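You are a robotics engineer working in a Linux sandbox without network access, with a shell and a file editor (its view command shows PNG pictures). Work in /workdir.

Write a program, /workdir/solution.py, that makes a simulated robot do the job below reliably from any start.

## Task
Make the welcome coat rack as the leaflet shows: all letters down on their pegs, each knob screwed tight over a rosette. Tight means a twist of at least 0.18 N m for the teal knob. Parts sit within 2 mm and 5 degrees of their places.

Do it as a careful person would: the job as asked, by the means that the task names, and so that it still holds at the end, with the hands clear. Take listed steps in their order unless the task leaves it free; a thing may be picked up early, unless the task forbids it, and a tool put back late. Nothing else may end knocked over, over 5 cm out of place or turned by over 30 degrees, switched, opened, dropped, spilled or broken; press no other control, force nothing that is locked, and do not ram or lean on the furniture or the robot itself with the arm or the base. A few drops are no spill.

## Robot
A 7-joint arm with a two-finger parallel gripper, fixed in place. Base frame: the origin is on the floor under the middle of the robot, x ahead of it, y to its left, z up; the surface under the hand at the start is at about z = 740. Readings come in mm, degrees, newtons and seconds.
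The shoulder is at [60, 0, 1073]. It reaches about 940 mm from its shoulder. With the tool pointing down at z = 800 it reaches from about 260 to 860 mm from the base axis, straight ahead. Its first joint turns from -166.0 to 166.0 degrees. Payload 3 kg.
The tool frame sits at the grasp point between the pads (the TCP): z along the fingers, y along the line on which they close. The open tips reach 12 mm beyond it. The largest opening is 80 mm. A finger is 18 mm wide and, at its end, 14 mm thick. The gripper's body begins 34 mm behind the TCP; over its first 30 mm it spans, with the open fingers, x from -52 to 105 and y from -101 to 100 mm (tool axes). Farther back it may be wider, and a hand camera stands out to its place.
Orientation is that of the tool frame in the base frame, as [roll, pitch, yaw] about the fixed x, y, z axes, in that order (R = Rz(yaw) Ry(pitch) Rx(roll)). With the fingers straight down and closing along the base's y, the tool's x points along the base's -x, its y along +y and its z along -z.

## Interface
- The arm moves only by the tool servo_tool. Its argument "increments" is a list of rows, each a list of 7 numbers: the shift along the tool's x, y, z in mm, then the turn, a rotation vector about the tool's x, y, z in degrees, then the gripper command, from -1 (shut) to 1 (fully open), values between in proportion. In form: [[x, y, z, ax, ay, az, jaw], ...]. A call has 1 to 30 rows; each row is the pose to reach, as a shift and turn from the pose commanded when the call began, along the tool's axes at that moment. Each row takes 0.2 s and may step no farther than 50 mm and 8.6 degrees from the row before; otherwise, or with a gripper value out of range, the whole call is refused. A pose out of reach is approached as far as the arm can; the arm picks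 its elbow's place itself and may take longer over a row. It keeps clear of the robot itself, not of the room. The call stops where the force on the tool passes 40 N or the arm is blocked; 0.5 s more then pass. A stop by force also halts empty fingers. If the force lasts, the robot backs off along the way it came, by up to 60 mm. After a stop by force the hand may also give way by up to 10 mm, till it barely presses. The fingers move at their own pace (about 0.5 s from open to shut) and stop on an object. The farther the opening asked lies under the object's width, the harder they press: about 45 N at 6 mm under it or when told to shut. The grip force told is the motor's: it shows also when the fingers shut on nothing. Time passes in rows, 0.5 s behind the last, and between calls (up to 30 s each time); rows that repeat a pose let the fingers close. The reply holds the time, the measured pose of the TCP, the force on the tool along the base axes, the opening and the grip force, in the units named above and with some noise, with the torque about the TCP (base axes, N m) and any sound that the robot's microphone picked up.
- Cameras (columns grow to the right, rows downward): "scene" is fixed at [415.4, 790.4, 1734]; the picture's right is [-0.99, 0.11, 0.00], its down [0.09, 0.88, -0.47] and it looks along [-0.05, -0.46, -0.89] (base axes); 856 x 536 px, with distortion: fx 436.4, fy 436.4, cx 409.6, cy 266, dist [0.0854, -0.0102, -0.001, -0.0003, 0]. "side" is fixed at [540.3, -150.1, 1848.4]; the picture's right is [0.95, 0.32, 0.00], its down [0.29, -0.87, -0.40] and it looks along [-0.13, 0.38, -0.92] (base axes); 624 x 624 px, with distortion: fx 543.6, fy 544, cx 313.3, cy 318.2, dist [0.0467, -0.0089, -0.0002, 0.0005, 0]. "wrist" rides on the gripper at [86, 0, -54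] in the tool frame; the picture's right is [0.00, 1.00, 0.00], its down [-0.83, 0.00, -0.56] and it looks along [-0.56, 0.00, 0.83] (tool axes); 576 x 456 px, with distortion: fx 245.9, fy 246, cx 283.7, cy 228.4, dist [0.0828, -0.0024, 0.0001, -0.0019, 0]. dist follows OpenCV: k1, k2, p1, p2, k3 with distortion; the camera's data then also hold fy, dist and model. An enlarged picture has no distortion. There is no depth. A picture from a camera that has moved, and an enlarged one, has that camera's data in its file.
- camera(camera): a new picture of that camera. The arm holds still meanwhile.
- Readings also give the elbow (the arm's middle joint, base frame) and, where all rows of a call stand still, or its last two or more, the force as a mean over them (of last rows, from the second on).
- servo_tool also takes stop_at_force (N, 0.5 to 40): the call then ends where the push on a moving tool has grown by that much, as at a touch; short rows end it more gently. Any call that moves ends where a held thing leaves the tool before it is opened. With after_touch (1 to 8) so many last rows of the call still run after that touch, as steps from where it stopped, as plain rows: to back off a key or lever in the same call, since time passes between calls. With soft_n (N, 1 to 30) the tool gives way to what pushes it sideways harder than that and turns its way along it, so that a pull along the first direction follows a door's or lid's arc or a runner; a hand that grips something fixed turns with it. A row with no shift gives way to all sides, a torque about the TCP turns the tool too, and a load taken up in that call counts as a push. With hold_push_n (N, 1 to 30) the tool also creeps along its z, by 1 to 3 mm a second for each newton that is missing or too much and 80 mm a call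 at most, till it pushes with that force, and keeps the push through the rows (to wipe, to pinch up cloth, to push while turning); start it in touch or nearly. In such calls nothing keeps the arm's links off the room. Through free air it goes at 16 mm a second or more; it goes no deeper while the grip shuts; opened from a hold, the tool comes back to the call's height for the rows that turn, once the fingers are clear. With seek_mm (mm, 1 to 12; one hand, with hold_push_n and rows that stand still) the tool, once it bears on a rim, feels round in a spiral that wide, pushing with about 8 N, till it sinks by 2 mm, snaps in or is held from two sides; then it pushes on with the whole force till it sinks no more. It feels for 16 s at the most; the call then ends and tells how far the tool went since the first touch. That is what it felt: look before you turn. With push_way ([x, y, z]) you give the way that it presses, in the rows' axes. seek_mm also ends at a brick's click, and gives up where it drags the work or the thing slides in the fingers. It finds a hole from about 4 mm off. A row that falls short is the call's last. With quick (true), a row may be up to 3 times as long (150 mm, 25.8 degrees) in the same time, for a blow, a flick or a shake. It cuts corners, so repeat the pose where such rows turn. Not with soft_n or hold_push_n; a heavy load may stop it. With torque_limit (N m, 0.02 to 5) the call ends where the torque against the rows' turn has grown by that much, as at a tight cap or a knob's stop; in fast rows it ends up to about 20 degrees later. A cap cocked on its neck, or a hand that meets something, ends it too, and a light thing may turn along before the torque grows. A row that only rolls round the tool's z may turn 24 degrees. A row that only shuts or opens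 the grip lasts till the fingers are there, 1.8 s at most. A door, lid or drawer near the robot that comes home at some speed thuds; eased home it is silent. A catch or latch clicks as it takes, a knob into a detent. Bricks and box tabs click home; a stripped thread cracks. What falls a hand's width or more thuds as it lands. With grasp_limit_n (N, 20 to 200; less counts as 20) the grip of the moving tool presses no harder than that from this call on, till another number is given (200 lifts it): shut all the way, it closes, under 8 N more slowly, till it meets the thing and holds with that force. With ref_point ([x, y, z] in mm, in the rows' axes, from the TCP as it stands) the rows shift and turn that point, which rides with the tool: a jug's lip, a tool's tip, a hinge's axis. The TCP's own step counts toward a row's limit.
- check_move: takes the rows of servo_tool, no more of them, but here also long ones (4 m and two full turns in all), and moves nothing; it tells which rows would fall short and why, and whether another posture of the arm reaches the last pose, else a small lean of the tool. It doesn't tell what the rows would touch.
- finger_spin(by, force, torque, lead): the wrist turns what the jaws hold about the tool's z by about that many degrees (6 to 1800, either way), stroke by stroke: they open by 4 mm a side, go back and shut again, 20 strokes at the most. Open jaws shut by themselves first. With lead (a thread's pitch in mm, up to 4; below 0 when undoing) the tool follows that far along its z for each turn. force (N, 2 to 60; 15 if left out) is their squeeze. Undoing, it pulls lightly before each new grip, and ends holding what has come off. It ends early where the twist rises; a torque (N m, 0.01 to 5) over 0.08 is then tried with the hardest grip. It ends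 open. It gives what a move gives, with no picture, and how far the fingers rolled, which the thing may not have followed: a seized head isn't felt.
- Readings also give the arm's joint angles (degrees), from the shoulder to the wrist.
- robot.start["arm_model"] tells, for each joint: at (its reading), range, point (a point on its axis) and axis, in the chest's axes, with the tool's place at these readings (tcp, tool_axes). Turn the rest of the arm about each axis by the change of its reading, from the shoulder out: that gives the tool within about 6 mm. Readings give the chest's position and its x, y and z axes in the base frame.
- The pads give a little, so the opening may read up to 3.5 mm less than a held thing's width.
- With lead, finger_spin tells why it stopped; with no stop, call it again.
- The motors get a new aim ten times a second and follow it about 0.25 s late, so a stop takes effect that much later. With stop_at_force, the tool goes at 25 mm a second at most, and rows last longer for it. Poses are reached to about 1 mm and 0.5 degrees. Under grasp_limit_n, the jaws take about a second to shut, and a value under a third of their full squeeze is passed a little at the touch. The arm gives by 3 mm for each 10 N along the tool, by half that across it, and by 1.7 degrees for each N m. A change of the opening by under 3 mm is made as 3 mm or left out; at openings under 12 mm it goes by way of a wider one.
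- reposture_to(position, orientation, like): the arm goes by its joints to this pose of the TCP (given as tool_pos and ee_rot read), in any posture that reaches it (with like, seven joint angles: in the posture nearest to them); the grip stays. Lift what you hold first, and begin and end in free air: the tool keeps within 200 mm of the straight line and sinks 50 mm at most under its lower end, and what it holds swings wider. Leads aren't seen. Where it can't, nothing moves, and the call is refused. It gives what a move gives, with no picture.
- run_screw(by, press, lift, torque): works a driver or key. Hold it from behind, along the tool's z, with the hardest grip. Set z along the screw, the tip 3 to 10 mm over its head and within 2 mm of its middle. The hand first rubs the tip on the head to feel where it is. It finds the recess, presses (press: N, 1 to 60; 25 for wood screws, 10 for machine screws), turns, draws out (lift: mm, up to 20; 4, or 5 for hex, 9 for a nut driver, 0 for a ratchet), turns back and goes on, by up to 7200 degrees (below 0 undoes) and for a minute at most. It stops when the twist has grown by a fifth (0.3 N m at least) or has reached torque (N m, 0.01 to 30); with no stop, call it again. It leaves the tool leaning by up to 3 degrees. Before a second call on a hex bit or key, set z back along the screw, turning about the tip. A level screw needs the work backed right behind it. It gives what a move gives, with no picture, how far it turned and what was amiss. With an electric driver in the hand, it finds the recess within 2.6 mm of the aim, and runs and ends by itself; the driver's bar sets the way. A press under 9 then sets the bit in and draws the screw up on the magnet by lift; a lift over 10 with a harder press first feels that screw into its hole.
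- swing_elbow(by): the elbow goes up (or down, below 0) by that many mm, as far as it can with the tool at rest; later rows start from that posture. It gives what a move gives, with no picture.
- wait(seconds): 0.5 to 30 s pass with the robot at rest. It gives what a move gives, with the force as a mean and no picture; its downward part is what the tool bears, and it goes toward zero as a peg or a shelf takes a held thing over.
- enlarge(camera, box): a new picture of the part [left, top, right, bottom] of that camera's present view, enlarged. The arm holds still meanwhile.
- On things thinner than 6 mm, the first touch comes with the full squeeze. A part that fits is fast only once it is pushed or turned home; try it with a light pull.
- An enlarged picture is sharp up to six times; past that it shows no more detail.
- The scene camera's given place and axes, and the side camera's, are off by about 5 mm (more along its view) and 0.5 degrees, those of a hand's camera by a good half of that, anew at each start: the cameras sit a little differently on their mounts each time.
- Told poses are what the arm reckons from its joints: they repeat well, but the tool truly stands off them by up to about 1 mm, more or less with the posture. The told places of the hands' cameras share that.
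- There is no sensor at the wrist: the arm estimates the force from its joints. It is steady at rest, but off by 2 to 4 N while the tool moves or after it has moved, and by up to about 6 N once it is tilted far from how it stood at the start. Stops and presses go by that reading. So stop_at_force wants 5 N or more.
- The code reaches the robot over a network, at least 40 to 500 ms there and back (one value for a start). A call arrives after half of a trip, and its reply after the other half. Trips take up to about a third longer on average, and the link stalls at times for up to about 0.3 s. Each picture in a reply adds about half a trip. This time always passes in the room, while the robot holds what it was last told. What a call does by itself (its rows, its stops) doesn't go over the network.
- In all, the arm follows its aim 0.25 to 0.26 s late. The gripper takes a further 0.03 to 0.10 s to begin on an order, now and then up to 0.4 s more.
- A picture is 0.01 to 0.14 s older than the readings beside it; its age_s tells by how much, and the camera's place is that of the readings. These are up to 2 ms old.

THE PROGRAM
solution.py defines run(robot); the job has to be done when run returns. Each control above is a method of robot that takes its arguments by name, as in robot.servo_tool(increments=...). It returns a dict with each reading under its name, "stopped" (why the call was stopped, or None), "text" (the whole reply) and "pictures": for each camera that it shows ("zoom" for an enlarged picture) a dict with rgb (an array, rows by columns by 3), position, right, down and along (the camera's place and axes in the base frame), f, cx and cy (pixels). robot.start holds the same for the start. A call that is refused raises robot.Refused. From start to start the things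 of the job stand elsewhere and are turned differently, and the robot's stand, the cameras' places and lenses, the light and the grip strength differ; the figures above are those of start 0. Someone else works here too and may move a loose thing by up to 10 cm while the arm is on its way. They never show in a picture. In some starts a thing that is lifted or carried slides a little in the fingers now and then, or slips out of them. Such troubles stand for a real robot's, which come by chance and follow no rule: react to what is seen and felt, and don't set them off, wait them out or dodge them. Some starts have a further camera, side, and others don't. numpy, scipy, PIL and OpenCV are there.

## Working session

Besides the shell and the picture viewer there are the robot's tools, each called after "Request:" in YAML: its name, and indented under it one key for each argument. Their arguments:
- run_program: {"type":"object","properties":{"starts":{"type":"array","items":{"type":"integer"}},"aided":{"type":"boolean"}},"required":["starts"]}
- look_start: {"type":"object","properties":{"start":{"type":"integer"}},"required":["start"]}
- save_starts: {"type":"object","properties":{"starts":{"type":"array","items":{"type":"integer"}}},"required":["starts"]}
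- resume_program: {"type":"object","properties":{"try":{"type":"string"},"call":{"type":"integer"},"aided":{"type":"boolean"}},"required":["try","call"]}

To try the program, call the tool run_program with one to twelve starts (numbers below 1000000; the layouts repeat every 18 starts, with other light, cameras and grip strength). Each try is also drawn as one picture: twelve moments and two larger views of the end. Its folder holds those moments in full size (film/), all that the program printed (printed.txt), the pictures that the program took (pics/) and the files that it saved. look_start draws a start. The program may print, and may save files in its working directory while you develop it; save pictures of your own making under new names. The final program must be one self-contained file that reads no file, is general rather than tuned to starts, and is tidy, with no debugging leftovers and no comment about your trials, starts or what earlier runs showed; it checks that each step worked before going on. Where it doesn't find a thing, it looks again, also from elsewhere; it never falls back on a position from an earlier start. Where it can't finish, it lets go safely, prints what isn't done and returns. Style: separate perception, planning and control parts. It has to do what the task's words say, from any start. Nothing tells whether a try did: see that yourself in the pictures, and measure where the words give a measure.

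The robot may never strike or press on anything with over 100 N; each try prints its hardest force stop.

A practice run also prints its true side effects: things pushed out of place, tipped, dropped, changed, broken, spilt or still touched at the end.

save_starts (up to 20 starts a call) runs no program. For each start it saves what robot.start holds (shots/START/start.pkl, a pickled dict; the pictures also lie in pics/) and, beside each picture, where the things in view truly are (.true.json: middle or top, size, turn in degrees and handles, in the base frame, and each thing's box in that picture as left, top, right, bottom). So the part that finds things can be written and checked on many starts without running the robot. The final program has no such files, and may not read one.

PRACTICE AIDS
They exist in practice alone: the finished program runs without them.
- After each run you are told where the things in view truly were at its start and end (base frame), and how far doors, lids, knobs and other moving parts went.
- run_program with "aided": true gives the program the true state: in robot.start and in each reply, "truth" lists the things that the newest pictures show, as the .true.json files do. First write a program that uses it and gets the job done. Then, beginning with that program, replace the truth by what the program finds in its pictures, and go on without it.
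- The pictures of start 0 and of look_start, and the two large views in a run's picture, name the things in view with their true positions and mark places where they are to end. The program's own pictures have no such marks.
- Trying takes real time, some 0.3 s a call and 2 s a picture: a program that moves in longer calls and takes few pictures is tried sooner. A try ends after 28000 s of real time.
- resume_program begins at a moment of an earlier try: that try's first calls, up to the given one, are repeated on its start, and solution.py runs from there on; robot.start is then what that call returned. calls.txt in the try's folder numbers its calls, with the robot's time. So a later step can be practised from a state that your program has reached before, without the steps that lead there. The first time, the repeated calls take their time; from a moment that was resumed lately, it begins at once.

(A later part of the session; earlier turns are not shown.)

View /tmp/sc0.png

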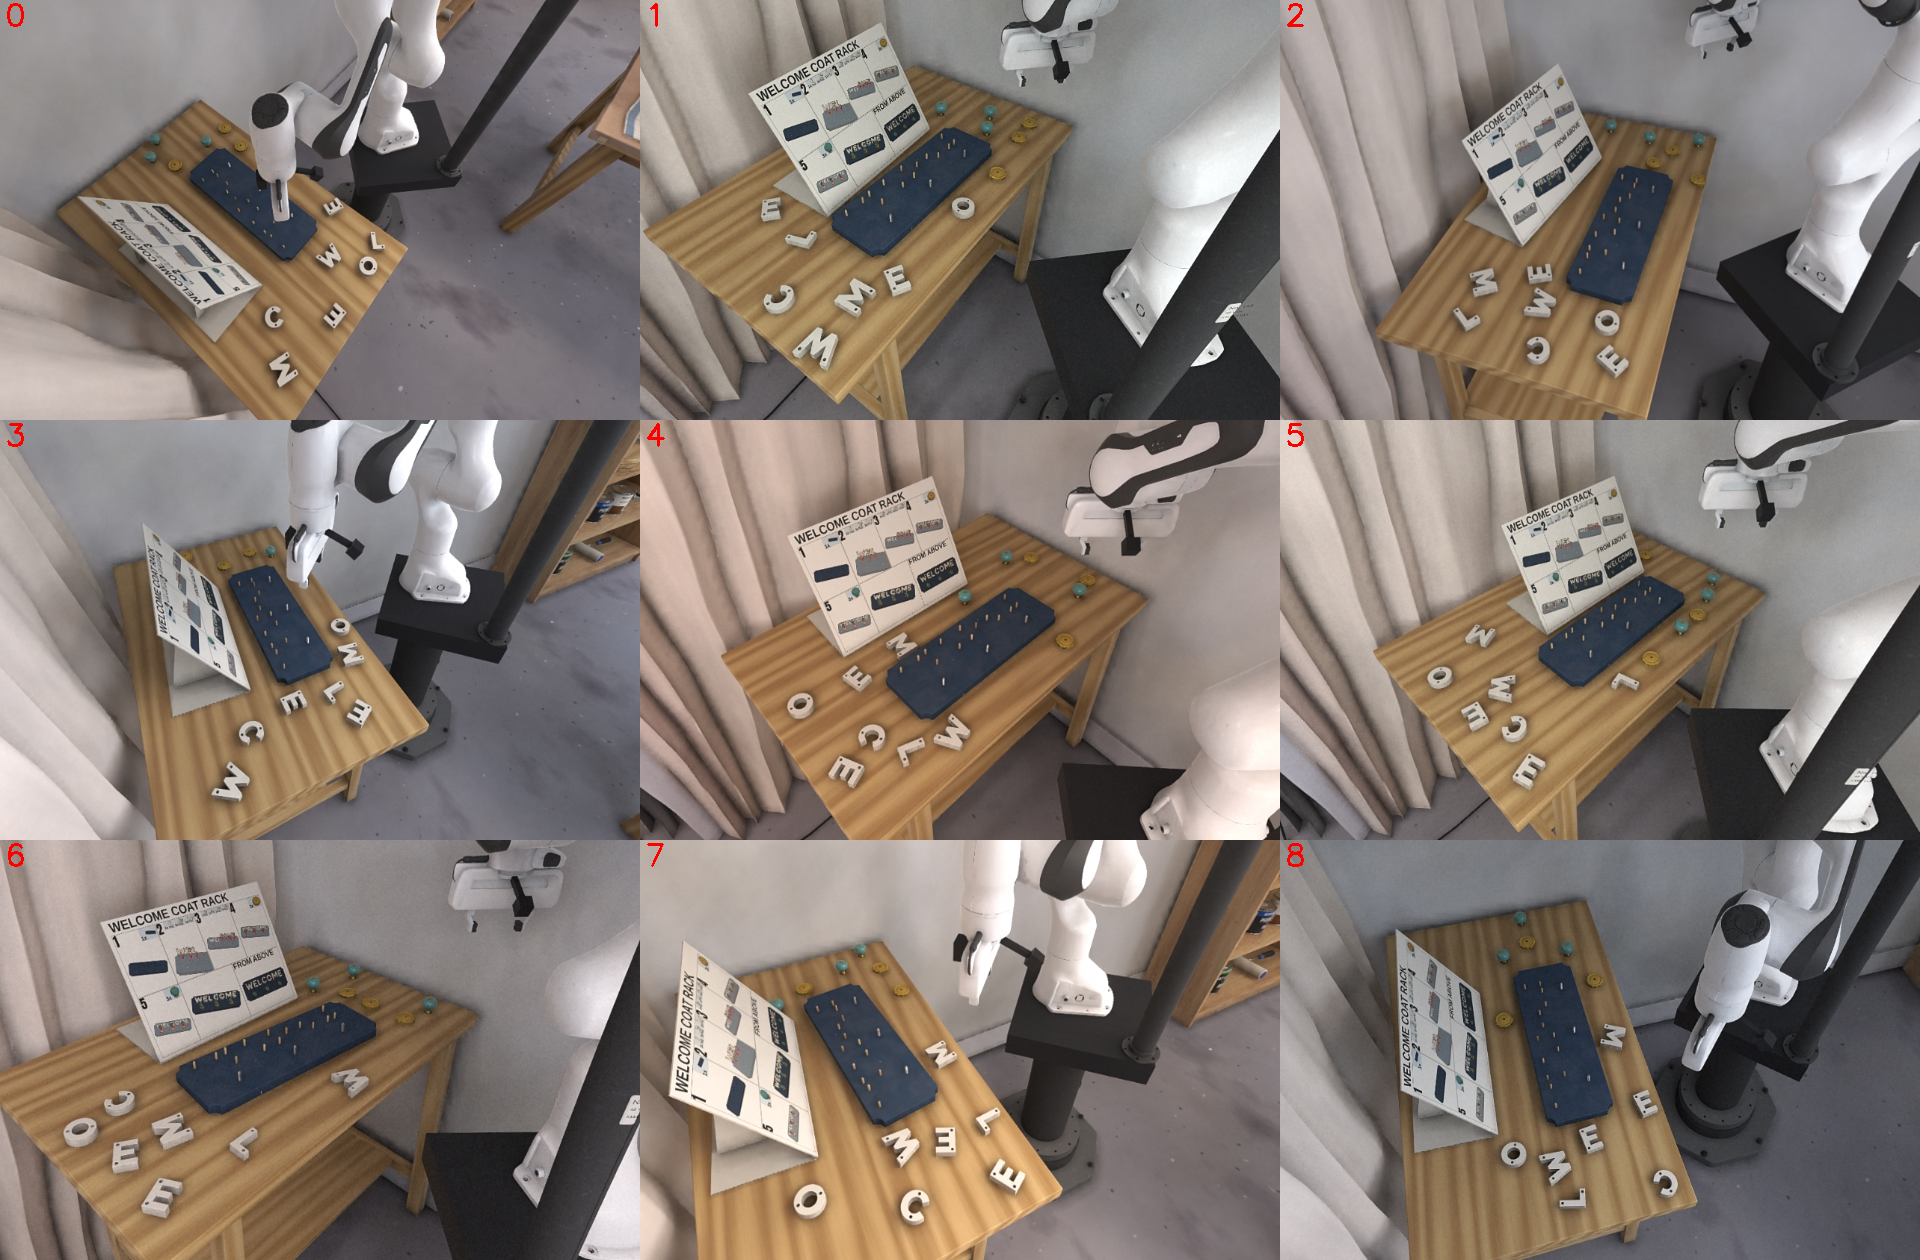

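View /tmp/sc1.png

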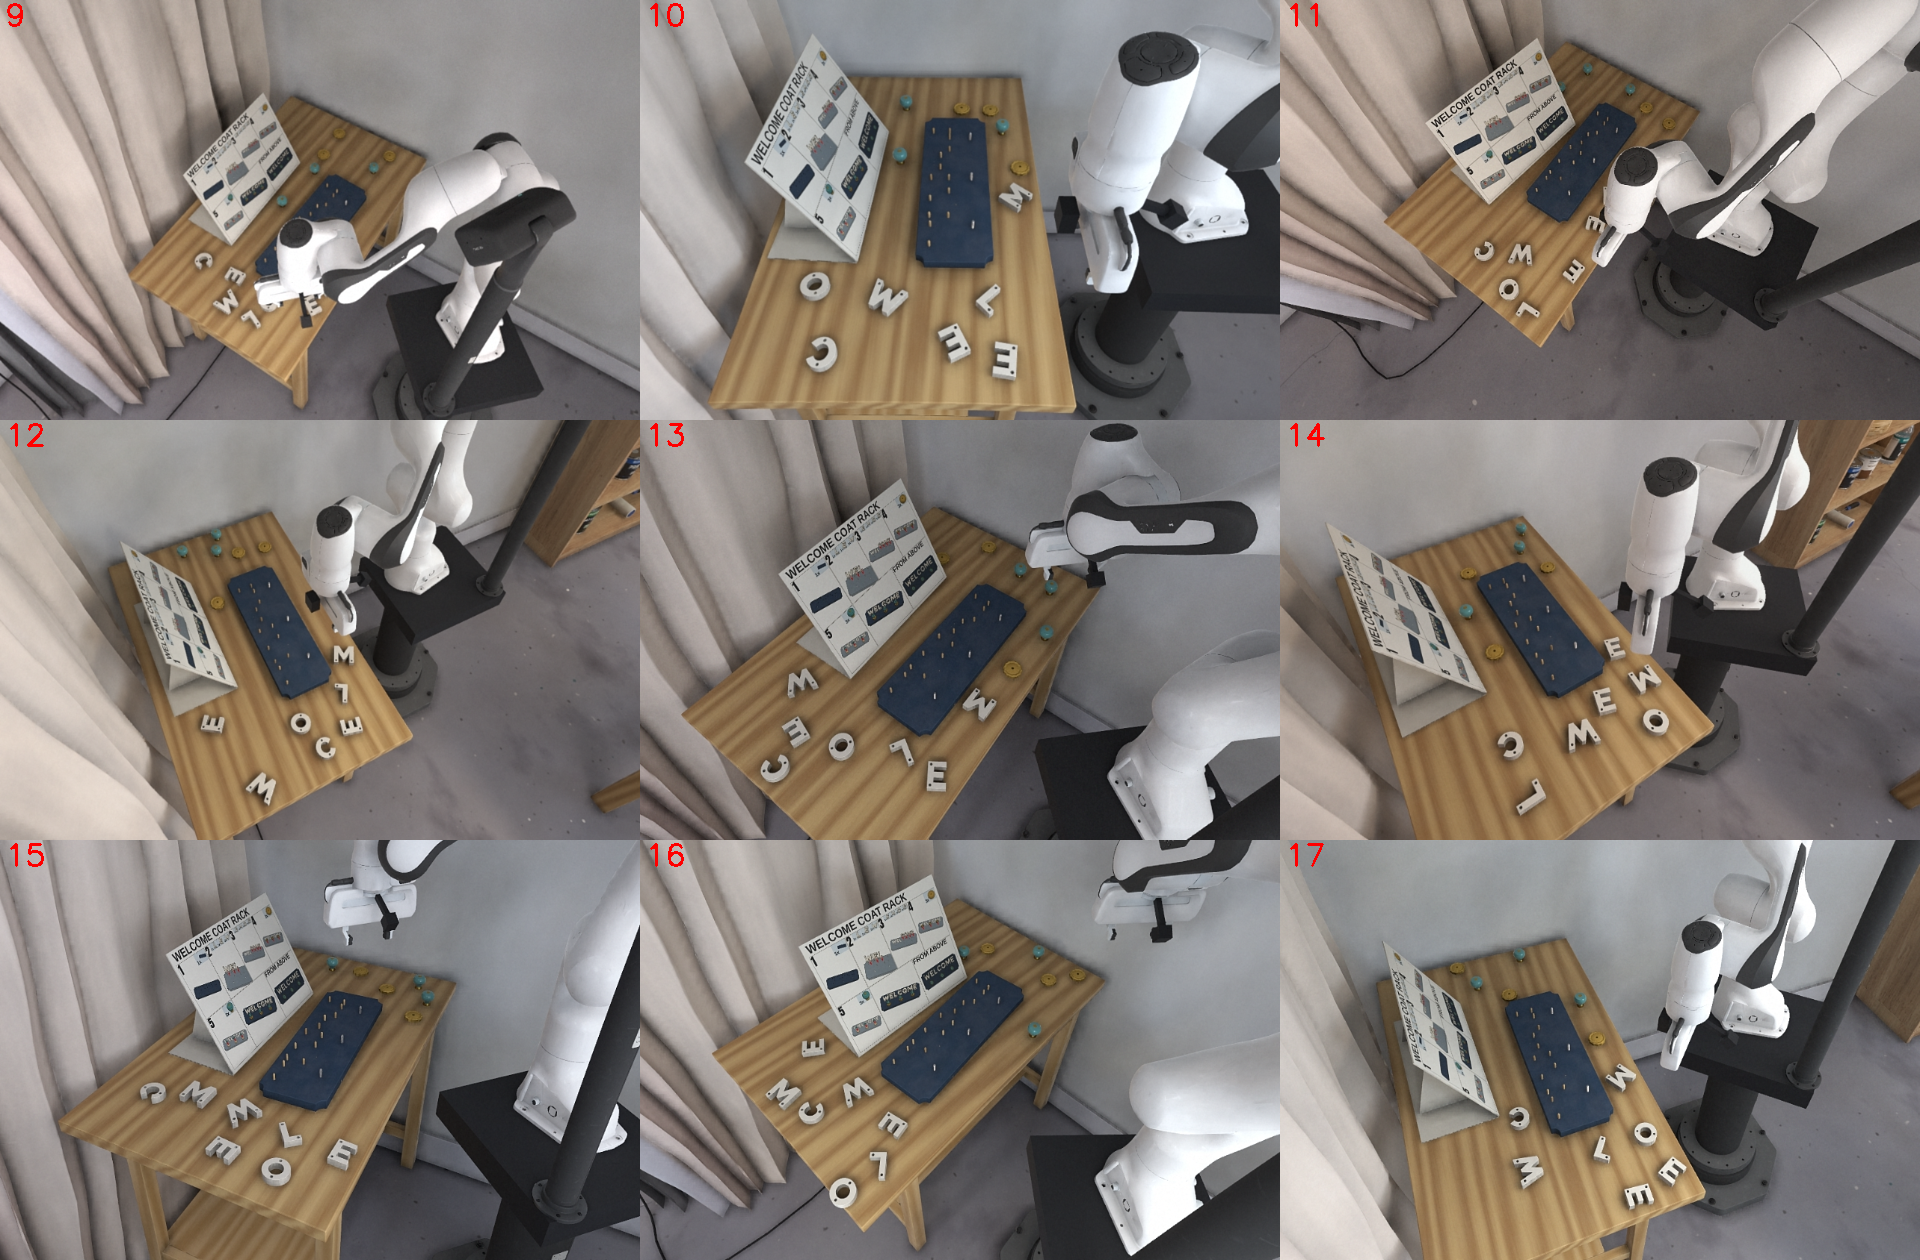

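```bash
cd /workdir; cat > truth.py <<'E'
import json,glob
def truth(s):
    out={}
    for f in sorted(glob.glob(f'/workdir/shots/{s}/pics/*.true.json')):
        for t in json.load(open(f))['things']:
            out[(t['name'],tuple(t['centre']))]=t
    return list(out.values())
E
python3 -c "
from truth import *
import math
for s in range(18):
    print('---',s)
    for t in sorted(truth(s),key=lambda t:t['name']):
        c=t['centre']
        print('  ',t['name'],c,t['size'],t['yaw'],t['tilt'],t['foot_top_z'],'r=%.0f'%math.hypot(c[0]-60,c[1]), {k:v for k,v in t.items() if k not in('name','centre','size','yaw','tilt','foot_top_z','box')} or '')
"
```

```text
--- 0
   blue plank [539.0, 234.0, 761.0] [470.0, 165.0, 43.0] -46.0 0 [740.0, 783.0] r=533 
   coat rack leaflet [735.0, 433.0, 873.0] [420.0, 193.0, 265.0] -44.0 0 [740.0, 1005.0] r=802 
   gilt rosette [573.0, 7.0, 745.0] [48.0, 48.0, 10.0] -103.0 0 [740.0, 750.0] r=513 
   gilt rosette [804.0, 66.0, 745.0] [48.0, 48.0, 10.0] 119.0 0 [740.0, 750.0] r=747 
   gilt rosette [632.0, -79.0, 745.0] [48.0, 48.0, 10.0] 172.0 0 [740.0, 750.0] r=577 
   teal knob [883.0, 38.0, 758.0] [36.0, 36.0, 36.0] 143.0 0 [740.0, 776.0] r=824 
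   teal knob [695.0, -12.0, 758.0] [36.0, 36.0, 36.0] -174.0 0 [740.0, 776.0] r=635 
   teal knob [876.0, -37.0, 758.0] [36.0, 36.0, 36.0] 138.0 0 [740.0, 776.0] r=817 
   wooden c letter [487.0, 605.0, 748.0] [48.0, 56.0, 16.0] -171.0 0 [740.0, 756.0] r=741 
   wooden e letter [268.0, 285.0, 748.0] [40.0, 56.0, 16.0] -66.0 0 [740.0, 756.0] r=353 
   wooden e letter [313.0, 619.0, 748.0] [40.0, 56.0, 16.0] -48.0 0 [740.0, 756.0] r=669 
   wooden l letter [145.0, 416.0, 748.0] [37.0, 56.0, 16.0] 177.0 0 [740.0, 756.0] r=425 
   wooden m letter [467.0, 733.0, 748.0] [60.0, 56.0, 16.0] -65.0 0 [740.0, 756.0] r=838 
   wooden o letter [190.0, 491.0, 748.0] [53.0, 55.0, 16.0] -34.0 0 [740.0, 756.0] r=508 
   wooden w letter [303.0, 451.0, 748.0] [70.0, 56.0, 16.0] -145.0 0 [740.0, 756.0] r=512 
--- 1
   blue plank [434.0, 430.0, 761.0] [470.0, 165.0, 43.0] -46.0 0 [740.0, 783.0] r=570 
   gilt rosette [585.0, 123.0, 745.0] [48.0, 48.0, 10.0] 163.0 0 [740.0, 750.0] r=539 
   gilt rosette [445.0, 219.0, 745.0] [48.0, 48.0, 10.0] -140.0 0 [740.0, 750.0] r=443 
   gilt rosette [647.0, 73.0, 745.0] [48.0, 48.0, 10.0] -126.0 0 [740.0, 750.0] r=592 
   teal knob [743.0, 328.0, 758.0] [36.0, 36.0, 36.0] -114.0 0 [740.0, 776.0] r=758 
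   teal knob [623.0, 210.0, 758.0] [36.0, 36.0, 36.0] -166.0 0 [740.0, 776.0] r=601 
   teal knob [700.0, 183.0, 758.0] [36.0, 36.0, 36.0] -100.0 0 [740.0, 776.0] r=666 
   wooden c letter [144.0, 736.0, 748.0] [48.0, 56.0, 16.0] 32.0 0 [740.0, 756.0] r=741 
   wooden e letter [153.0, 504.0, 748.0] [40.0, 56.0, 16.0] -74.0 0 [740.0, 756.0] r=513 
   wooden e letter [398.0, 786.0, 748.0] [40.0, 56.0, 16.0] -85.0 0 [740.0, 756.0] r=856 
   wooden l letter [299.0, 710.0, 748.0] [37.0, 56.0, 16.0] -26.0 0 [740.0, 756.0] r=749 
   wooden m letter [126.0, 589.0, 748.0] [60.0, 56.0, 16.0] -39.0 0 [740.0, 756.0] r=593 
   wooden o letter [334.0, 332.0, 748.0] [53.0, 55.0, 16.0] 134.0 0 [740.0, 756.0] r=430 
   wooden w letter [34.0, 654.0, 748.0] [70.0, 56.0, 16.0] 59.0 0 [740.0, 756.0] r=655 
--- 2
   blue plank [365.0, 378.0, 761.0] [470.0, 165.0, 43.0] -46.0 0 [740.0, 783.0] r=486 
   gilt rosette [563.0, 163.0, 745.0] [48.0, 48.0, 10.0] -30.0 0 [740.0, 750.0] r=529 
   gilt rosette [442.0, 86.0, 745.0] [48.0, 48.0, 10.0] -96.0 0 [740.0, 750.0] r=392 
   gilt rosette [588.0, 78.0, 745.0] [48.0, 48.0, 10.0] 48.0 0 [740.0, 750.0] r=534 
   teal knob [580.0, -11.0, 758.0] [36.0, 36.0, 36.0] -132.0 0 [740.0, 776.0] r=520 
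   teal knob [770.0, 199.0, 758.0] [36.0, 36.0, 36.0] 18.0 0 [740.0, 776.0] r=737 
   teal knob [662.0, 118.0, 758.0] [36.0, 36.0, 36.0] -96.0 0 [740.0, 776.0] r=613 
   wooden c letter [132.0, 723.0, 748.0] [48.0, 56.0, 16.0] 68.0 0 [740.0, 756.0] r=727 
   wooden e letter [39.0, 592.0, 748.0] [40.0, 56.0, 16.0] -72.0 0 [740.0, 756.0] r=592 
   wooden e letter [322.0, 640.0, 748.0] [40.0, 56.0, 16.0] -16.0 0 [740.0, 756.0] r=692 
   wooden l letter [283.0, 835.0, 748.0] [37.0, 56.0, 16.0] -78.0 0 [740.0, 756.0] r=864 
   wooden m letter [358.0, 770.0, 748.0] [60.0, 56.0, 16.0] 171.0 0 [740.0, 756.0] r=826 
   wooden o letter [126.0, 558.0, 748.0] [53.0, 55.0, 16.0] -141.0 0 [740.0, 756.0] r=562 
   wooden w letter [237.0, 671.0, 748.0] [70.0, 56.0, 16.0] -47.0 0 [740.0, 756.0] r=694 
--- 3
   blue plank [460.0, 318.0, 761.0] [470.0, 165.0, 43.0] -45.0 0 [740.0, 783.0] r=511 
   coat rack leaflet [632.0, 477.0, 873.0] [420.0, 193.0, 265.0] -49.0 0 [740.0, 1005.0] r=745 
   gilt rosette [680.0, 43.0, 745.0] [48.0, 48.0, 10.0] 52.0 0 [740.0, 750.0] r=621 
   gilt rosette [887.0, 144.0, 745.0] [48.0, 48.0, 10.0] -143.0 0 [740.0, 750.0] r=839 
   gilt rosette [732.0, 143.0, 745.0] [48.0, 48.0, 10.0] 14.0 0 [740.0, 750.0] r=687 
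   teal knob [599.0, 31.0, 758.0] [36.0, 36.0, 36.0] -157.0 0 [740.0, 776.0] r=540 
   teal knob [505.0, 64.0, 758.0] [36.0, 36.0, 36.0] -123.0 0 [740.0, 776.0] r=450 
   teal knob [807.0, 241.0, 758.0] [36.0, 36.0, 36.0] -80.0 0 [740.0, 776.0] r=785 
   wooden c letter [369.0, 678.0, 748.0] [48.0, 56.0, 16.0] 130.0 0 [740.0, 756.0] r=745 
   wooden e letter [143.0, 548.0, 748.0] [40.0, 56.0, 16.0] -13.0 0 [740.0, 756.0] r=554 
   wooden e letter [304.0, 574.0, 748.0] [40.0, 56.0, 16.0] 135.0 0 [740.0, 756.0] r=624 
   wooden l letter [211.0, 512.0, 748.0] [37.0, 56.0, 16.0] 143.0 0 [740.0, 756.0] r=534 
   wooden m letter [206.0, 383.0, 748.0] [60.0, 56.0, 16.0] -54.0 0 [740.0, 756.0] r=410 
   wooden o letter [261.0, 293.0, 748.0] [53.0, 55.0, 16.0] 133.0 0 [740.0, 756.0] r=355 
   wooden w letter [357.0, 792.0, 748.0] [70.0, 56.0, 16.0] -93.0 0 [740.0, 756.0] r=846 
--- 4
   blue plank [459.0, 389.0, 761.0] [470.0, 165.0, 43.0] -45.0 0 [740.0, 783.0] r=557 
   gilt rosette [727.0, 63.0, 745.0] [48.0, 48.0, 10.0] -119.0 0 [740.0, 750.0] r=670 
   gilt rosette [832.0, 216.0, 745.0] [48.0, 48.0, 10.0] -33.0 0 [740.0, 750.0] r=802 
   gilt rosette [487.0, 161.0, 745.0] [48.0, 48.0, 10.0] 168.0 0 [740.0, 750.0] r=456 
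   teal knob [811.0, 295.0, 758.0] [36.0, 36.0, 36.0] -12.0 0 [740.0, 776.0] r=807 
   teal knob [663.0, 100.0, 758.0] [36.0, 36.0, 36.0] -105.0 0 [740.0, 776.0] r=611 
   teal knob [628.0, 419.0, 758.0] [36.0, 36.0, 36.0] 104.0 0 [740.0, 776.0] r=706 
   wooden c letter [200.0, 608.0, 748.0] [48.0, 56.0, 16.0] 162.0 0 [740.0, 756.0] r=624 
   wooden e letter [124.0, 646.0, 748.0] [40.0, 56.0, 16.0] 159.0 0 [740.0, 756.0] r=649 
   wooden e letter [349.0, 670.0, 748.0] [40.0, 56.0, 16.0] -35.0 0 [740.0, 756.0] r=730 
   wooden l letter [169.0, 518.0, 748.0] [37.0, 56.0, 16.0] -153.0 0 [740.0, 756.0] r=529 
   wooden m letter [452.0, 576.0, 748.0] [60.0, 56.0, 16.0] -137.0 0 [740.0, 756.0] r=697 
   wooden o letter [271.0, 781.0, 748.0] [53.0, 55.0, 16.0] -49.0 0 [740.0, 756.0] r=809 
   wooden w letter [212.0, 437.0, 748.0] [70.0, 56.0, 16.0] -30.0 0 [740.0, 756.0] r=463 
--- 5
   blue plank [434.0, 376.0, 761.0] [470.0, 165.0, 43.0] -44.0 0 [740.0, 783.0] r=530 
   gilt rosette [312.0, 291.0, 745.0] [48.0, 48.0, 10.0] -45.0 0 [740.0, 750.0] r=385 
   gilt rosette [787.0, 257.0, 745.0] [48.0, 48.0, 10.0] -96.0 0 [740.0, 750.0] r=771 
   gilt rosette [480.0, 138.0, 745.0] [48.0, 48.0, 10.0] 109.0 0 [740.0, 750.0] r=442 
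   teal knob [632.0, 62.0, 758.0] [36.0, 36.0, 36.0] 107.0 0 [740.0, 776.0] r=575 
   teal knob [551.0, 98.0, 758.0] [36.0, 36.0, 36.0] 84.0 0 [740.0, 776.0] r=501 
   teal knob [413.0, 199.0, 758.0] [36.0, 36.0, 36.0] 59.0 0 [740.0, 776.0] r=405 
   wooden c letter [102.0, 617.0, 748.0] [48.0, 56.0, 16.0] 58.0 0 [740.0, 756.0] r=618 
   wooden e letter [7.0, 575.0, 748.0] [40.0, 56.0, 16.0] -119.0 0 [740.0, 756.0] r=577 
   wooden e letter [135.0, 712.0, 748.0] [40.0, 56.0, 16.0] 126.0 0 [740.0, 756.0] r=716 
   wooden l letter [224.0, 365.0, 748.0] [37.0, 56.0, 16.0] 149.0 0 [740.0, 756.0] r=400 
   wooden m letter [392.0, 751.0, 748.0] [60.0, 56.0, 16.0] 71.0 0 [740.0, 756.0] r=821 
   wooden o letter [247.0, 820.0, 748.0] [53.0, 55.0, 16.0] -174.0 0 [740.0, 756.0] r=841 
   wooden w letter [213.0, 664.0, 748.0] [70.0, 56.0, 16.0] 179.0 0 [740.0, 756.0] r=681 
--- 6
   blue plank [420.0, 480.0, 761.0] [470.0, 165.0, 43.0] -52.0 0 [740.0, 783.0] r=600 
   gilt rosette [635.0, 250.0, 745.0] [48.0, 48.0, 10.0] 109.0 0 [740.0, 750.0] r=627 
   gilt rosette [561.0, 173.0, 745.0] [48.0, 48.0, 10.0] 88.0 0 [740.0, 750.0] r=530 
   gilt rosette [693.0, 306.0, 745.0] [48.0, 48.0, 10.0] -165.0 0 [740.0, 750.0] r=703 
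   teal knob [599.0, 106.0, 758.0] [36.0, 36.0, 36.0] 158.0 0 [740.0, 776.0] r=549 
   teal knob [795.0, 279.0, 758.0] [36.0, 36.0, 36.0] 139.0 0 [740.0, 776.0] r=786 
   teal knob [717.0, 398.0, 758.0] [36.0, 36.0, 36.0] -178.0 0 [740.0, 776.0] r=768 
   wooden c letter [253.0, 797.0, 748.0] [48.0, 56.0, 16.0] 51.0 0 [740.0, 756.0] r=820 
   wooden e letter [27.0, 673.0, 748.0] [40.0, 56.0, 16.0] -107.0 0 [740.0, 756.0] r=674 
   wooden e letter [117.0, 752.0, 748.0] [40.0, 56.0, 16.0] -77.0 0 [740.0, 756.0] r=754 
   wooden l letter [138.0, 544.0, 748.0] [37.0, 56.0, 16.0] -134.0 0 [740.0, 756.0] r=550 
   wooden m letter [175.0, 685.0, 748.0] [60.0, 56.0, 16.0] 31.0 0 [740.0, 756.0] r=695 
   wooden o letter [177.0, 846.0, 748.0] [53.0, 55.0, 16.0] -74.0 0 [740.0, 756.0] r=854 
   wooden w letter [310.0, 338.0, 748.0] [70.0, 56.0, 16.0] 32.0 0 [740.0, 756.0] r=420 
--- 7
   blue plank [498.0, 373.0, 761.0] [470.0, 165.0, 43.0] -39.0 0 [740.0, 783.0] r=575 
   gilt rosette [599.0, 59.0, 745.0] [48.0, 48.0, 10.0] 169.0 0 [740.0, 750.0] r=542 
   gilt rosette [496.0, 139.0, 745.0] [48.0, 48.0, 10.0] 146.0 0 [740.0, 750.0] r=458 
   gilt rosette [765.0, 222.0, 745.0] [48.0, 48.0, 10.0] 75.0 0 [740.0, 750.0] r=739 
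   teal knob [686.0, 12.0, 758.0] [36.0, 36.0, 36.0] 88.0 0 [740.0, 776.0] r=626 
   teal knob [701.0, 111.0, 758.0] [36.0, 36.0, 36.0] 88.0 0 [740.0, 776.0] r=651 
   teal knob [781.0, 325.0, 758.0] [36.0, 36.0, 36.0] 25.0 0 [740.0, 776.0] r=791 
   wooden c letter [236.0, 710.0, 748.0] [48.0, 56.0, 16.0] 179.0 0 [740.0, 756.0] r=731 
   wooden e letter [85.0, 602.0, 748.0] [40.0, 56.0, 16.0] -106.0 0 [740.0, 756.0] r=603 
   wooden e letter [222.0, 568.0, 748.0] [40.0, 56.0, 16.0] 19.0 0 [740.0, 756.0] r=591 
   wooden l letter [143.0, 492.0, 748.0] [37.0, 56.0, 16.0] 138.0 0 [740.0, 756.0] r=499 
   wooden m letter [306.0, 343.0, 748.0] [60.0, 56.0, 16.0] -36.0 0 [740.0, 756.0] r=422 
   wooden o letter [422.0, 757.0, 748.0] [53.0, 55.0, 16.0] -131.0 0 [740.0, 756.0] r=839 
   wooden w letter [305.0, 602.0, 748.0] [70.0, 56.0, 16.0] -34.0 0 [740.0, 756.0] r=650 
--- 8
   blue plank [389.0, 460.0, 761.0] [470.0, 165.0, 43.0] -45.0 0 [740.0, 783.0] r=566 
   gilt rosette [648.0, 226.0, 745.0] [48.0, 48.0, 10.0] -145.0 0 [740.0, 750.0] r=630 
   gilt rosette [405.0, 246.0, 745.0] [48.0, 48.0, 10.0] -78.0 0 [740.0, 750.0] r=424 
   gilt rosette [549.0, 485.0, 745.0] [48.0, 48.0, 10.0] -170.0 0 [740.0, 750.0] r=689 
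   teal knob [668.0, 315.0, 758.0] [36.0, 36.0, 36.0] 119.0 0 [740.0, 776.0] r=685 
   teal knob [707.0, 169.0, 758.0] [36.0, 36.0, 36.0] 87.0 0 [740.0, 776.0] r=669 
   teal knob [525.0, 199.0, 758.0] [36.0, 36.0, 36.0] -170.0 0 [740.0, 776.0] r=506 
   wooden c letter [-14.0, 661.0, 748.0] [48.0, 56.0, 16.0] 58.0 0 [740.0, 756.0] r=665 
   wooden e letter [111.0, 513.0, 748.0] [40.0, 56.0, 16.0] -126.0 0 [740.0, 756.0] r=516 
   wooden e letter [180.0, 657.0, 748.0] [40.0, 56.0, 16.0] -129.0 0 [740.0, 756.0] r=668 
   wooden l letter [148.0, 795.0, 748.0] [37.0, 56.0, 16.0] -58.0 0 [740.0, 756.0] r=800 
   wooden m letter [269.0, 386.0, 748.0] [60.0, 56.0, 16.0] 107.0 0 [740.0, 756.0] r=439 
   wooden o letter [315.0, 778.0, 748.0] [53.0, 55.0, 16.0] 116.0 0 [740.0, 756.0] r=819 
   wooden w letter [218.0, 751.0, 748.0] [70.0, 56.0, 16.0] -33.0 0 [740.0, 756.0] r=767 
--- 9
   blue plank [445.0, 398.0, 761.0] [470.0, 165.0, 43.0] -48.0 0 [740.0, 783.0] r=554 
   gilt rosette [698.0, 44.0, 745.0] [48.0, 48.0, 10.0] 153.0 0 [740.0, 750.0] r=640 
   gilt rosette [761.0, 286.0, 745.0] [48.0, 48.0, 10.0] 42.0 0 [740.0, 750.0] r=757 
   gilt rosette [848.0, 203.0, 745.0] [48.0, 48.0, 10.0] -90.0 0 [740.0, 750.0] r=814 
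   teal knob [689.0, 337.0, 758.0] [36.0, 36.0, 36.0] 141.0 0 [740.0, 776.0] r=714 
   teal knob [645.0, 124.0, 758.0] [36.0, 36.0, 36.0] 138.0 0 [740.0, 776.0] r=598 
   teal knob [574.0, 482.0, 758.0] [36.0, 36.0, 36.0] 165.0 0 [740.0, 776.0] r=705 
   wooden c letter [409.0, 778.0, 748.0] [48.0, 56.0, 16.0] -180.0 0 [740.0, 756.0] r=853 
   wooden e letter [180.0, 460.0, 748.0] [40.0, 56.0, 16.0] -76.0 0 [740.0, 756.0] r=475 
   wooden e letter [330.0, 684.0, 748.0] [40.0, 56.0, 16.0] 141.0 0 [740.0, 756.0] r=735 
   wooden l letter [170.0, 657.0, 748.0] [37.0, 56.0, 16.0] 114.0 0 [740.0, 756.0] r=666 
   wooden m letter [238.0, 393.0, 748.0] [60.0, 56.0, 16.0] 113.0 0 [740.0, 756.0] r=431 
   wooden o letter [219.0, 593.0, 748.0] [53.0, 55.0, 16.0] 168.0 0 [740.0, 756.0] r=614 
   wooden w letter [245.0, 720.0, 748.0] [70.0, 56.0, 16.0] -58.0 0 [740.0, 756.0] r=743 
--- 10
   blue plank [557.0, -68.0, 761.0] [470.0, 165.0, 43.0] -90.0 0 [740.0, 783.0] r=502 
   gilt rosette [539.0, -365.0, 745.0] [48.0, 48.0, 10.0] -62.0 0 [740.0, 750.0] r=602 
   gilt rosette [392.0, -128.0, 745.0] [48.0, 48.0, 10.0] 98.0 0 [740.0, 750.0] r=356 
   gilt rosette [456.0, -359.0, 745.0] [48.0, 48.0, 10.0] 45.0 0 [740.0, 750.0] r=535 
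   teal knob [429.0, -268.0, 758.0] [36.0, 36.0, 36.0] 116.0 0 [740.0, 776.0] r=456 
   teal knob [698.0, -150.0, 758.0] [36.0, 36.0, 36.0] -18.0 0 [740.0, 776.0] r=655 
   teal knob [699.0, -370.0, 758.0] [36.0, 36.0, 36.0] -166.0 0 [740.0, 776.0] r=738 
   wooden c letter [793.0, 353.0, 748.0] [48.0, 56.0, 16.0] -6.0 0 [740.0, 756.0] r=814 
   wooden e letter [465.0, 361.0, 748.0] [40.0, 56.0, 16.0] -8.0 0 [740.0, 756.0] r=543 
   wooden e letter [557.0, 330.0, 748.0] [40.0, 56.0, 16.0] 27.0 0 [740.0, 756.0] r=597 
   wooden l letter [481.0, 245.0, 748.0] [37.0, 56.0, 16.0] 133.0 0 [740.0, 756.0] r=487 
   wooden m letter [412.0, -25.0, 748.0] [60.0, 56.0, 16.0] -130.0 0 [740.0, 756.0] r=353 
   wooden o letter [837.0, 217.0, 748.0] [53.0, 55.0, 16.0] 107.0 0 [740.0, 756.0] r=807 
   wooden w letter [693.0, 243.0, 748.0] [70.0, 56.0, 16.0] 154.0 0 [740.0, 756.0] r=678 
--- 11
   blue plank [536.0, 85.0, 761.0] [470.0, 165.0, 43.0] -89.0 0 [740.0, 783.0] r=484 
   gilt rosette [472.0, -226.0, 745.0] [48.0, 48.0, 10.0] 80.0 0 [740.0, 750.0] r=470 
   gilt rosette [367.0, -211.0, 745.0] [48.0, 48.0, 10.0] 154.0 0 [740.0, 750.0] r=373 
   gilt rosette [392.0, -16.0, 745.0] [48.0, 48.0, 10.0] 128.0 0 [740.0, 750.0] r=332 
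   teal knob [559.0, -250.0, 758.0] [36.0, 36.0, 36.0] 136.0 0 [740.0, 776.0] r=558 
   teal knob [749.0, -240.0, 758.0] [36.0, 36.0, 36.0] -52.0 0 [740.0, 776.0] r=730 
   teal knob [780.0, -107.0, 758.0] [36.0, 36.0, 36.0] 55.0 0 [740.0, 776.0] r=728 
   wooden c letter [595.0, 524.0, 748.0] [48.0, 56.0, 16.0] -20.0 0 [740.0, 756.0] r=749 
   wooden e letter [340.0, 417.0, 748.0] [40.0, 56.0, 16.0] -3.0 0 [740.0, 756.0] r=502 
   wooden e letter [369.0, 260.0, 748.0] [40.0, 56.0, 16.0] 109.0 0 [740.0, 756.0] r=404 
   wooden l letter [378.0, 584.0, 748.0] [37.0, 56.0, 16.0] 95.0 0 [740.0, 756.0] r=665 
   wooden m letter [380.0, 146.0, 748.0] [60.0, 56.0, 16.0] 35.0 0 [740.0, 756.0] r=352 
   wooden o letter [463.0, 565.0, 748.0] [53.0, 55.0, 16.0] 69.0 0 [740.0, 756.0] r=694 
   wooden w letter [499.0, 466.0, 748.0] [70.0, 56.0, 16.0] 29.0 0 [740.0, 756.0] r=640 
--- 12
   blue plank [550.0, 0.0, 761.0] [470.0, 165.0, 43.0] -90.0 0 [740.0, 783.0] r=490 
   gilt rosette [685.0, -173.0, 745.0] [48.0, 48.0, 10.0] 51.0 0 [740.0, 750.0] r=649 
   gilt rosette [449.0, -324.0, 745.0] [48.0, 48.0, 10.0] 143.0 0 [740.0, 750.0] r=506 
   gilt rosette [544.0, -341.0, 745.0] [48.0, 48.0, 10.0] 172.0 0 [740.0, 750.0] r=592 
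   teal knob [587.0, -439.0, 758.0] [36.0, 36.0, 36.0] -89.0 0 [740.0, 776.0] r=686 
   teal knob [613.0, -369.0, 758.0] [36.0, 36.0, 36.0] 138.0 0 [740.0, 776.0] r=665 
   teal knob [720.0, -416.0, 758.0] [36.0, 36.0, 36.0] -90.0 0 [740.0, 776.0] r=780 
   wooden c letter [590.0, 405.0, 748.0] [48.0, 56.0, 16.0] -177.0 0 [740.0, 756.0] r=667 
   wooden e letter [496.0, 383.0, 748.0] [40.0, 56.0, 16.0] -104.0 0 [740.0, 756.0] r=580 
   wooden e letter [840.0, 204.0, 748.0] [40.0, 56.0, 16.0] -124.0 0 [740.0, 756.0] r=806 
   wooden l letter [476.0, 287.0, 748.0] [37.0, 56.0, 16.0] -30.0 0 [740.0, 756.0] r=505 
   wooden m letter [406.0, 182.0, 748.0] [60.0, 56.0, 16.0] 151.0 0 [740.0, 756.0] r=391 
   wooden o letter [619.0, 314.0, 748.0] [53.0, 55.0, 16.0] -116.0 0 [740.0, 756.0] r=641 
   wooden w letter [780.0, 419.0, 748.0] [70.0, 56.0, 16.0] -58.0 0 [740.0, 756.0] r=833 
--- 13
   blue plank [418.0, 364.0, 761.0] [470.0, 165.0, 43.0] -45.0 0 [740.0, 783.0] r=511 
   gilt rosette [794.0, 201.0, 745.0] [48.0, 48.0, 10.0] -100.0 0 [740.0, 750.0] r=761 
   gilt rosette [765.0, 354.0, 745.0] [48.0, 48.0, 10.0] 57.0 0 [740.0, 750.0] r=789 
   gilt rosette [348.0, 232.0, 745.0] [48.0, 48.0, 10.0] -80.0 0 [740.0, 750.0] r=370 
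   teal knob [587.0, 63.0, 758.0] [36.0, 36.0, 36.0] 6.0 0 [740.0, 776.0] r=531 
   teal knob [666.0, 133.0, 758.0] [36.0, 36.0, 36.0] -20.0 0 [740.0, 776.0] r=620 
   teal knob [434.0, 121.0, 758.0] [36.0, 36.0, 36.0] -72.0 0 [740.0, 776.0] r=393 
   wooden c letter [179.0, 797.0, 748.0] [48.0, 56.0, 16.0] 14.0 0 [740.0, 756.0] r=806 
   wooden e letter [112.0, 457.0, 748.0] [40.0, 56.0, 16.0] -100.0 0 [740.0, 756.0] r=460 
   wooden e letter [257.0, 761.0, 748.0] [40.0, 56.0, 16.0] 120.0 0 [740.0, 756.0] r=786 
   wooden l letter [169.0, 528.0, 748.0] [37.0, 56.0, 16.0] 105.0 0 [740.0, 756.0] r=539 
   wooden m letter [262.0, 334.0, 748.0] [60.0, 56.0, 16.0] 44.0 0 [740.0, 756.0] r=390 
   wooden o letter [207.0, 659.0, 748.0] [53.0, 55.0, 16.0] -78.0 0 [740.0, 756.0] r=675 
   wooden w letter [385.0, 758.0, 748.0] [70.0, 56.0, 16.0] 106.0 0 [740.0, 756.0] r=825 
--- 14
   blue plank [530.0, 247.0, 761.0] [470.0, 165.0, 43.0] -45.0 0 [740.0, 783.0] r=531 
   gilt rosette [561.0, 24.0, 745.0] [48.0, 48.0, 10.0] -100.0 0 [740.0, 750.0] r=502 
   gilt rosette [791.0, 105.0, 745.0] [48.0, 48.0, 10.0] 28.0 0 [740.0, 750.0] r=739 
   gilt rosette [604.0, 366.0, 745.0] [48.0, 48.0, 10.0] -2.0 0 [740.0, 750.0] r=656 
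   teal knob [670.0, -32.0, 758.0] [36.0, 36.0, 36.0] 6.0 0 [740.0, 776.0] r=611 
   teal knob [696.0, -125.0, 758.0] [36.0, 36.0, 36.0] 48.0 0 [740.0, 776.0] r=648 
   teal knob [722.0, 266.0, 758.0] [36.0, 36.0, 36.0] -86.0 0 [740.0, 776.0] r=713 
   wooden c letter [477.0, 589.0, 748.0] [48.0, 56.0, 16.0] 45.0 0 [740.0, 756.0] r=722 
   wooden e letter [302.0, 293.0, 748.0] [40.0, 56.0, 16.0] -151.0 0 [740.0, 756.0] r=380 
   wooden e letter [301.0, 447.0, 748.0] [40.0, 56.0, 16.0] -152.0 0 [740.0, 756.0] r=508 
   wooden l letter [409.0, 677.0, 748.0] [37.0, 56.0, 16.0] -45.0 0 [740.0, 756.0] r=762 
   wooden m letter [217.0, 368.0, 748.0] [60.0, 56.0, 16.0] 41.0 0 [740.0, 756.0] r=400 
   wooden o letter [180.0, 472.0, 748.0] [53.0, 55.0, 16.0] -107.0 0 [740.0, 756.0] r=487 
   wooden w letter [336.0, 536.0, 748.0] [70.0, 56.0, 16.0] 30.0 0 [740.0, 756.0] r=603 
--- 15
   blue plank [410.0, 394.0, 761.0] [470.0, 165.0, 43.0] -42.0 0 [740.0, 783.0] r=527 
   coat rack leaflet [584.0, 559.0, 873.0] [420.0, 193.0, 265.0] -46.0 0 [740.0, 1005.0] r=766 
   gilt rosette [611.0, 128.0, 745.0] [48.0, 48.0, 10.0] 8.0 0 [740.0, 750.0] r=566 
   gilt rosette [736.0, 158.0, 745.0] [48.0, 48.0, 10.0] 63.0 0 [740.0, 750.0] r=694 
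   gilt rosette [455.0, 125.0, 745.0] [48.0, 48.0, 10.0] -152.0 0 [740.0, 750.0] r=414 
   teal knob [596.0, 32.0, 758.0] [36.0, 36.0, 36.0] -87.0 0 [740.0, 776.0] r=537 
   teal knob [507.0, 55.0, 758.0] [36.0, 36.0, 36.0] 126.0 0 [740.0, 776.0] r=450 
   teal knob [787.0, 233.0, 758.0] [36.0, 36.0, 36.0] 26.0 0 [740.0, 776.0] r=763 
   wooden c letter [361.0, 827.0, 748.0] [48.0, 56.0, 16.0] 133.0 0 [740.0, 756.0] r=880 
   wooden e letter [54.0, 497.0, 748.0] [40.0, 56.0, 16.0] -137.0 0 [740.0, 756.0] r=497 
   wooden e letter [141.0, 717.0, 748.0] [40.0, 56.0, 16.0] 130.0 0 [740.0, 756.0] r=722 
   wooden l letter [141.0, 577.0, 748.0] [37.0, 56.0, 16.0] -95.0 0 [740.0, 756.0] r=583 
   wooden m letter [323.0, 735.0, 748.0] [60.0, 56.0, 16.0] -136.0 0 [740.0, 756.0] r=781 
   wooden o letter [55.0, 633.0, 748.0] [53.0, 55.0, 16.0] -41.0 0 [740.0, 756.0] r=633 
   wooden w letter [236.0, 656.0, 748.0] [70.0, 56.0, 16.0] 103.0 0 [740.0, 756.0] r=679 
--- 16
   blue plank [470.0, 374.0, 761.0] [470.0, 165.0, 43.0] -40.0 0 [740.0, 783.0] r=555 
   gilt rosette [677.0, -8.0, 745.0] [48.0, 48.0, 10.0] -19.0 0 [740.0, 750.0] r=617 
   gilt rosette [660.0, 84.0, 745.0] [48.0, 48.0, 10.0] 120.0 0 [740.0, 750.0] r=606 
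   gilt rosette [808.0, 258.0, 745.0] [48.0, 48.0, 10.0] -146.0 0 [740.0, 750.0] r=791 
   teal knob [456.0, 163.0, 758.0] [36.0, 36.0, 36.0] 174.0 0 [740.0, 776.0] r=428 
   teal knob [775.0, 339.0, 758.0] [36.0, 36.0, 36.0] 3.0 0 [740.0, 776.0] r=791 
   teal knob [767.0, 101.0, 758.0] [36.0, 36.0, 36.0] 51.0 0 [740.0, 776.0] r=714 
   wooden c letter [231.0, 732.0, 748.0] [48.0, 56.0, 16.0] -9.0 0 [740.0, 756.0] r=752 
   wooden e letter [193.0, 536.0, 748.0] [40.0, 56.0, 16.0] 147.0 0 [740.0, 756.0] r=552 
   wooden e letter [422.0, 760.0, 748.0] [40.0, 56.0, 16.0] 9.0 0 [740.0, 756.0] r=842 
   wooden l letter [99.0, 565.0, 748.0] [37.0, 56.0, 16.0] 89.0 0 [740.0, 756.0] r=566 
   wooden m letter [285.0, 808.0, 748.0] [60.0, 56.0, 16.0] -127.0 0 [740.0, 756.0] r=839 
   wooden o letter [46.0, 631.0, 748.0] [53.0, 55.0, 16.0] -37.0 0 [740.0, 756.0] r=631 
   wooden w letter [287.0, 633.0, 748.0] [70.0, 56.0, 16.0] 122.0 0 [740.0, 756.0] r=672 
--- 17
   blue plank [460.0, 389.0, 761.0] [470.0, 165.0, 43.0] -45.0 0 [740.0, 783.0] r=558 
   gilt rosette [384.0, 278.0, 745.0] [48.0, 48.0, 10.0] -1.0 0 [740.0, 750.0] r=427 
   gilt rosette [694.0, 229.0, 745.0] [48.0, 48.0, 10.0] 146.0 0 [740.0, 750.0] r=674 
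   gilt rosette [902.0, 194.0, 745.0] [48.0, 48.0, 10.0] 115.0 0 [740.0, 750.0] r=864 
   teal knob [483.0, 173.0, 758.0] [36.0, 36.0, 36.0] 36.0 0 [740.0, 776.0] r=457 
   teal knob [799.0, 241.0, 758.0] [36.0, 36.0, 36.0] -114.0 0 [740.0, 776.0] r=777 
   teal knob [744.0, 73.0, 758.0] [36.0, 36.0, 36.0] 151.0 0 [740.0, 776.0] r=688 
   wooden c letter [454.0, 598.0, 748.0] [48.0, 56.0, 16.0] 37.0 0 [740.0, 756.0] r=716 
   wooden e letter [64.0, 577.0, 748.0] [40.0, 56.0, 16.0] 162.0 0 [740.0, 756.0] r=577 
   wooden e letter [113.0, 665.0, 748.0] [40.0, 56.0, 16.0] 129.0 0 [740.0, 756.0] r=667 
   wooden l letter [228.0, 591.0, 748.0] [37.0, 56.0, 16.0] -173.0 0 [740.0, 756.0] r=614 
   wooden m letter [271.0, 379.0, 748.0] [60.0, 56.0, 16.0] 74.0 0 [740.0, 756.0] r=434 
   wooden o letter [153.0, 511.0, 748.0] [53.0, 55.0, 16.0] 13.0 0 [740.0, 756.0] r=519 
   wooden w letter [367.0, 709.0, 748.0] [70.0, 56.0, 16.0] -42.0 0 [740.0, 756.0] r=773 
```

```bash
cd /workdir; mkdir -p dev; cat > dev/base.py <<'E'
import math, pickle
import numpy as np, cv2
from scipy.spatial.transform import Rotation as Rot

def down(yaw, pitch=0.0):
    """fingers down, tool x heading yaw"""
    return (Rot.from_euler('z',yaw,degrees=True)*Rot.from_euler('x',180,degrees=True)*Rot.from_euler('y',pitch,degrees=True)).as_matrix()

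class Arm:
    def __init__(s, robot):
        s.r=robot; s.last=robot.start
        s.p=np.array(s.last['tool_pos'],float); s.R=Rot.from_euler('xyz',s.last['ee_rot'],degrees=True).as_matrix()
        s.jaw=1.0; s.n=0
    def meas(s):
        return np.array(s.last['tool_pos'],float), Rot.from_euler('xyz',s.last['ee_rot'],degrees=True).as_matrix()
    def move(s,p=None,R=None,jaw=None,step=40,astep=8,hold=1,**kw):
        p=s.p if p is None else np.array(p,float); R=s.R if R is None else R
        if jaw is not None: s.jaw=jaw
        rv=Rot.from_matrix(s.R.T@R).as_rotvec(degrees=True)
        n=max(1,math.ceil(np.linalg.norm(p-s.p)/step),math.ceil(np.linalg.norm(rv)/astep))
        p0,R0=s.p.copy(),s.R.copy()
        poses=[(p0+(p-p0)*k/n,R0@Rot.from_rotvec(rv*k/n,degrees=True).as_matrix()) for k in range(1,n+1)]+[(p,R)]*hold
        while poses:
            ch,poses=poses[:20],poses[20:]
            rows=[[*map(float,s.R.T@(a-s.p)),*map(float,Rot.from_matrix(s.R.T@b).as_rotvec(degrees=True)),s.jaw] for a,b in ch]
            s.last=s.r.servo_tool(increments=rows,**kw)
            s.p,s.R=ch[-1]
            if s.last['stopped']:
                print('STOP',s.last['text']); s.p,s.R=s.meas(); break
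        return s.last
    def snap(s,name,cam='wrist',box=None):
        r=s.r.camera(camera=cam) if box is None else s.r.enlarge(camera=cam,box=box)
        pickle.dump({k:v for k,v in r.items()},open(name+'.pkl','wb'))
        return r
E
cat dev/base.py > solution.py; cat >> solution.py <<'E'
def run(robot):
    a=Arm(robot)
    r=robot.enlarge(camera='scene',box=[120,50,420,290]); print(r['text'], {k:v for k,v in r['pictures']['zoom'].items() if k!='rgb'}, r['pictures']['zoom']['rgb'].shape)
    r=robot.enlarge(camera='scene',box=[130,60,280,180])
    r=robot.enlarge(camera='scene',box=[260,50,410,170])
    r=robot.enlarge(camera='scene',box=[160,170,310,290])
    r=robot.enlarge(camera='scene',box=[270,130,420,250])
    r=a.move([400,400,1000],down(218)); print(r['text'], list(r['pictures']))
    a.snap('a')
    r=a.move([420,440,950],down(218,-20)); print(r['text'])
    a.snap('b')
    r=a.move([420,440,900],down(218)); print(r['text'])
    a.snap('c')
    r=a.snap('d',box=[144,0,432,228]); print(r['text'], {k:v for k,v in r['pictures']['zoom'].items() if k!='rgb'}, r['pictures']['zoom']['rgb'].shape)
    print(robot.check_move(increments=[[0,0,-30,0,0,0,1]]))
E
```

```text
(no output)
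```

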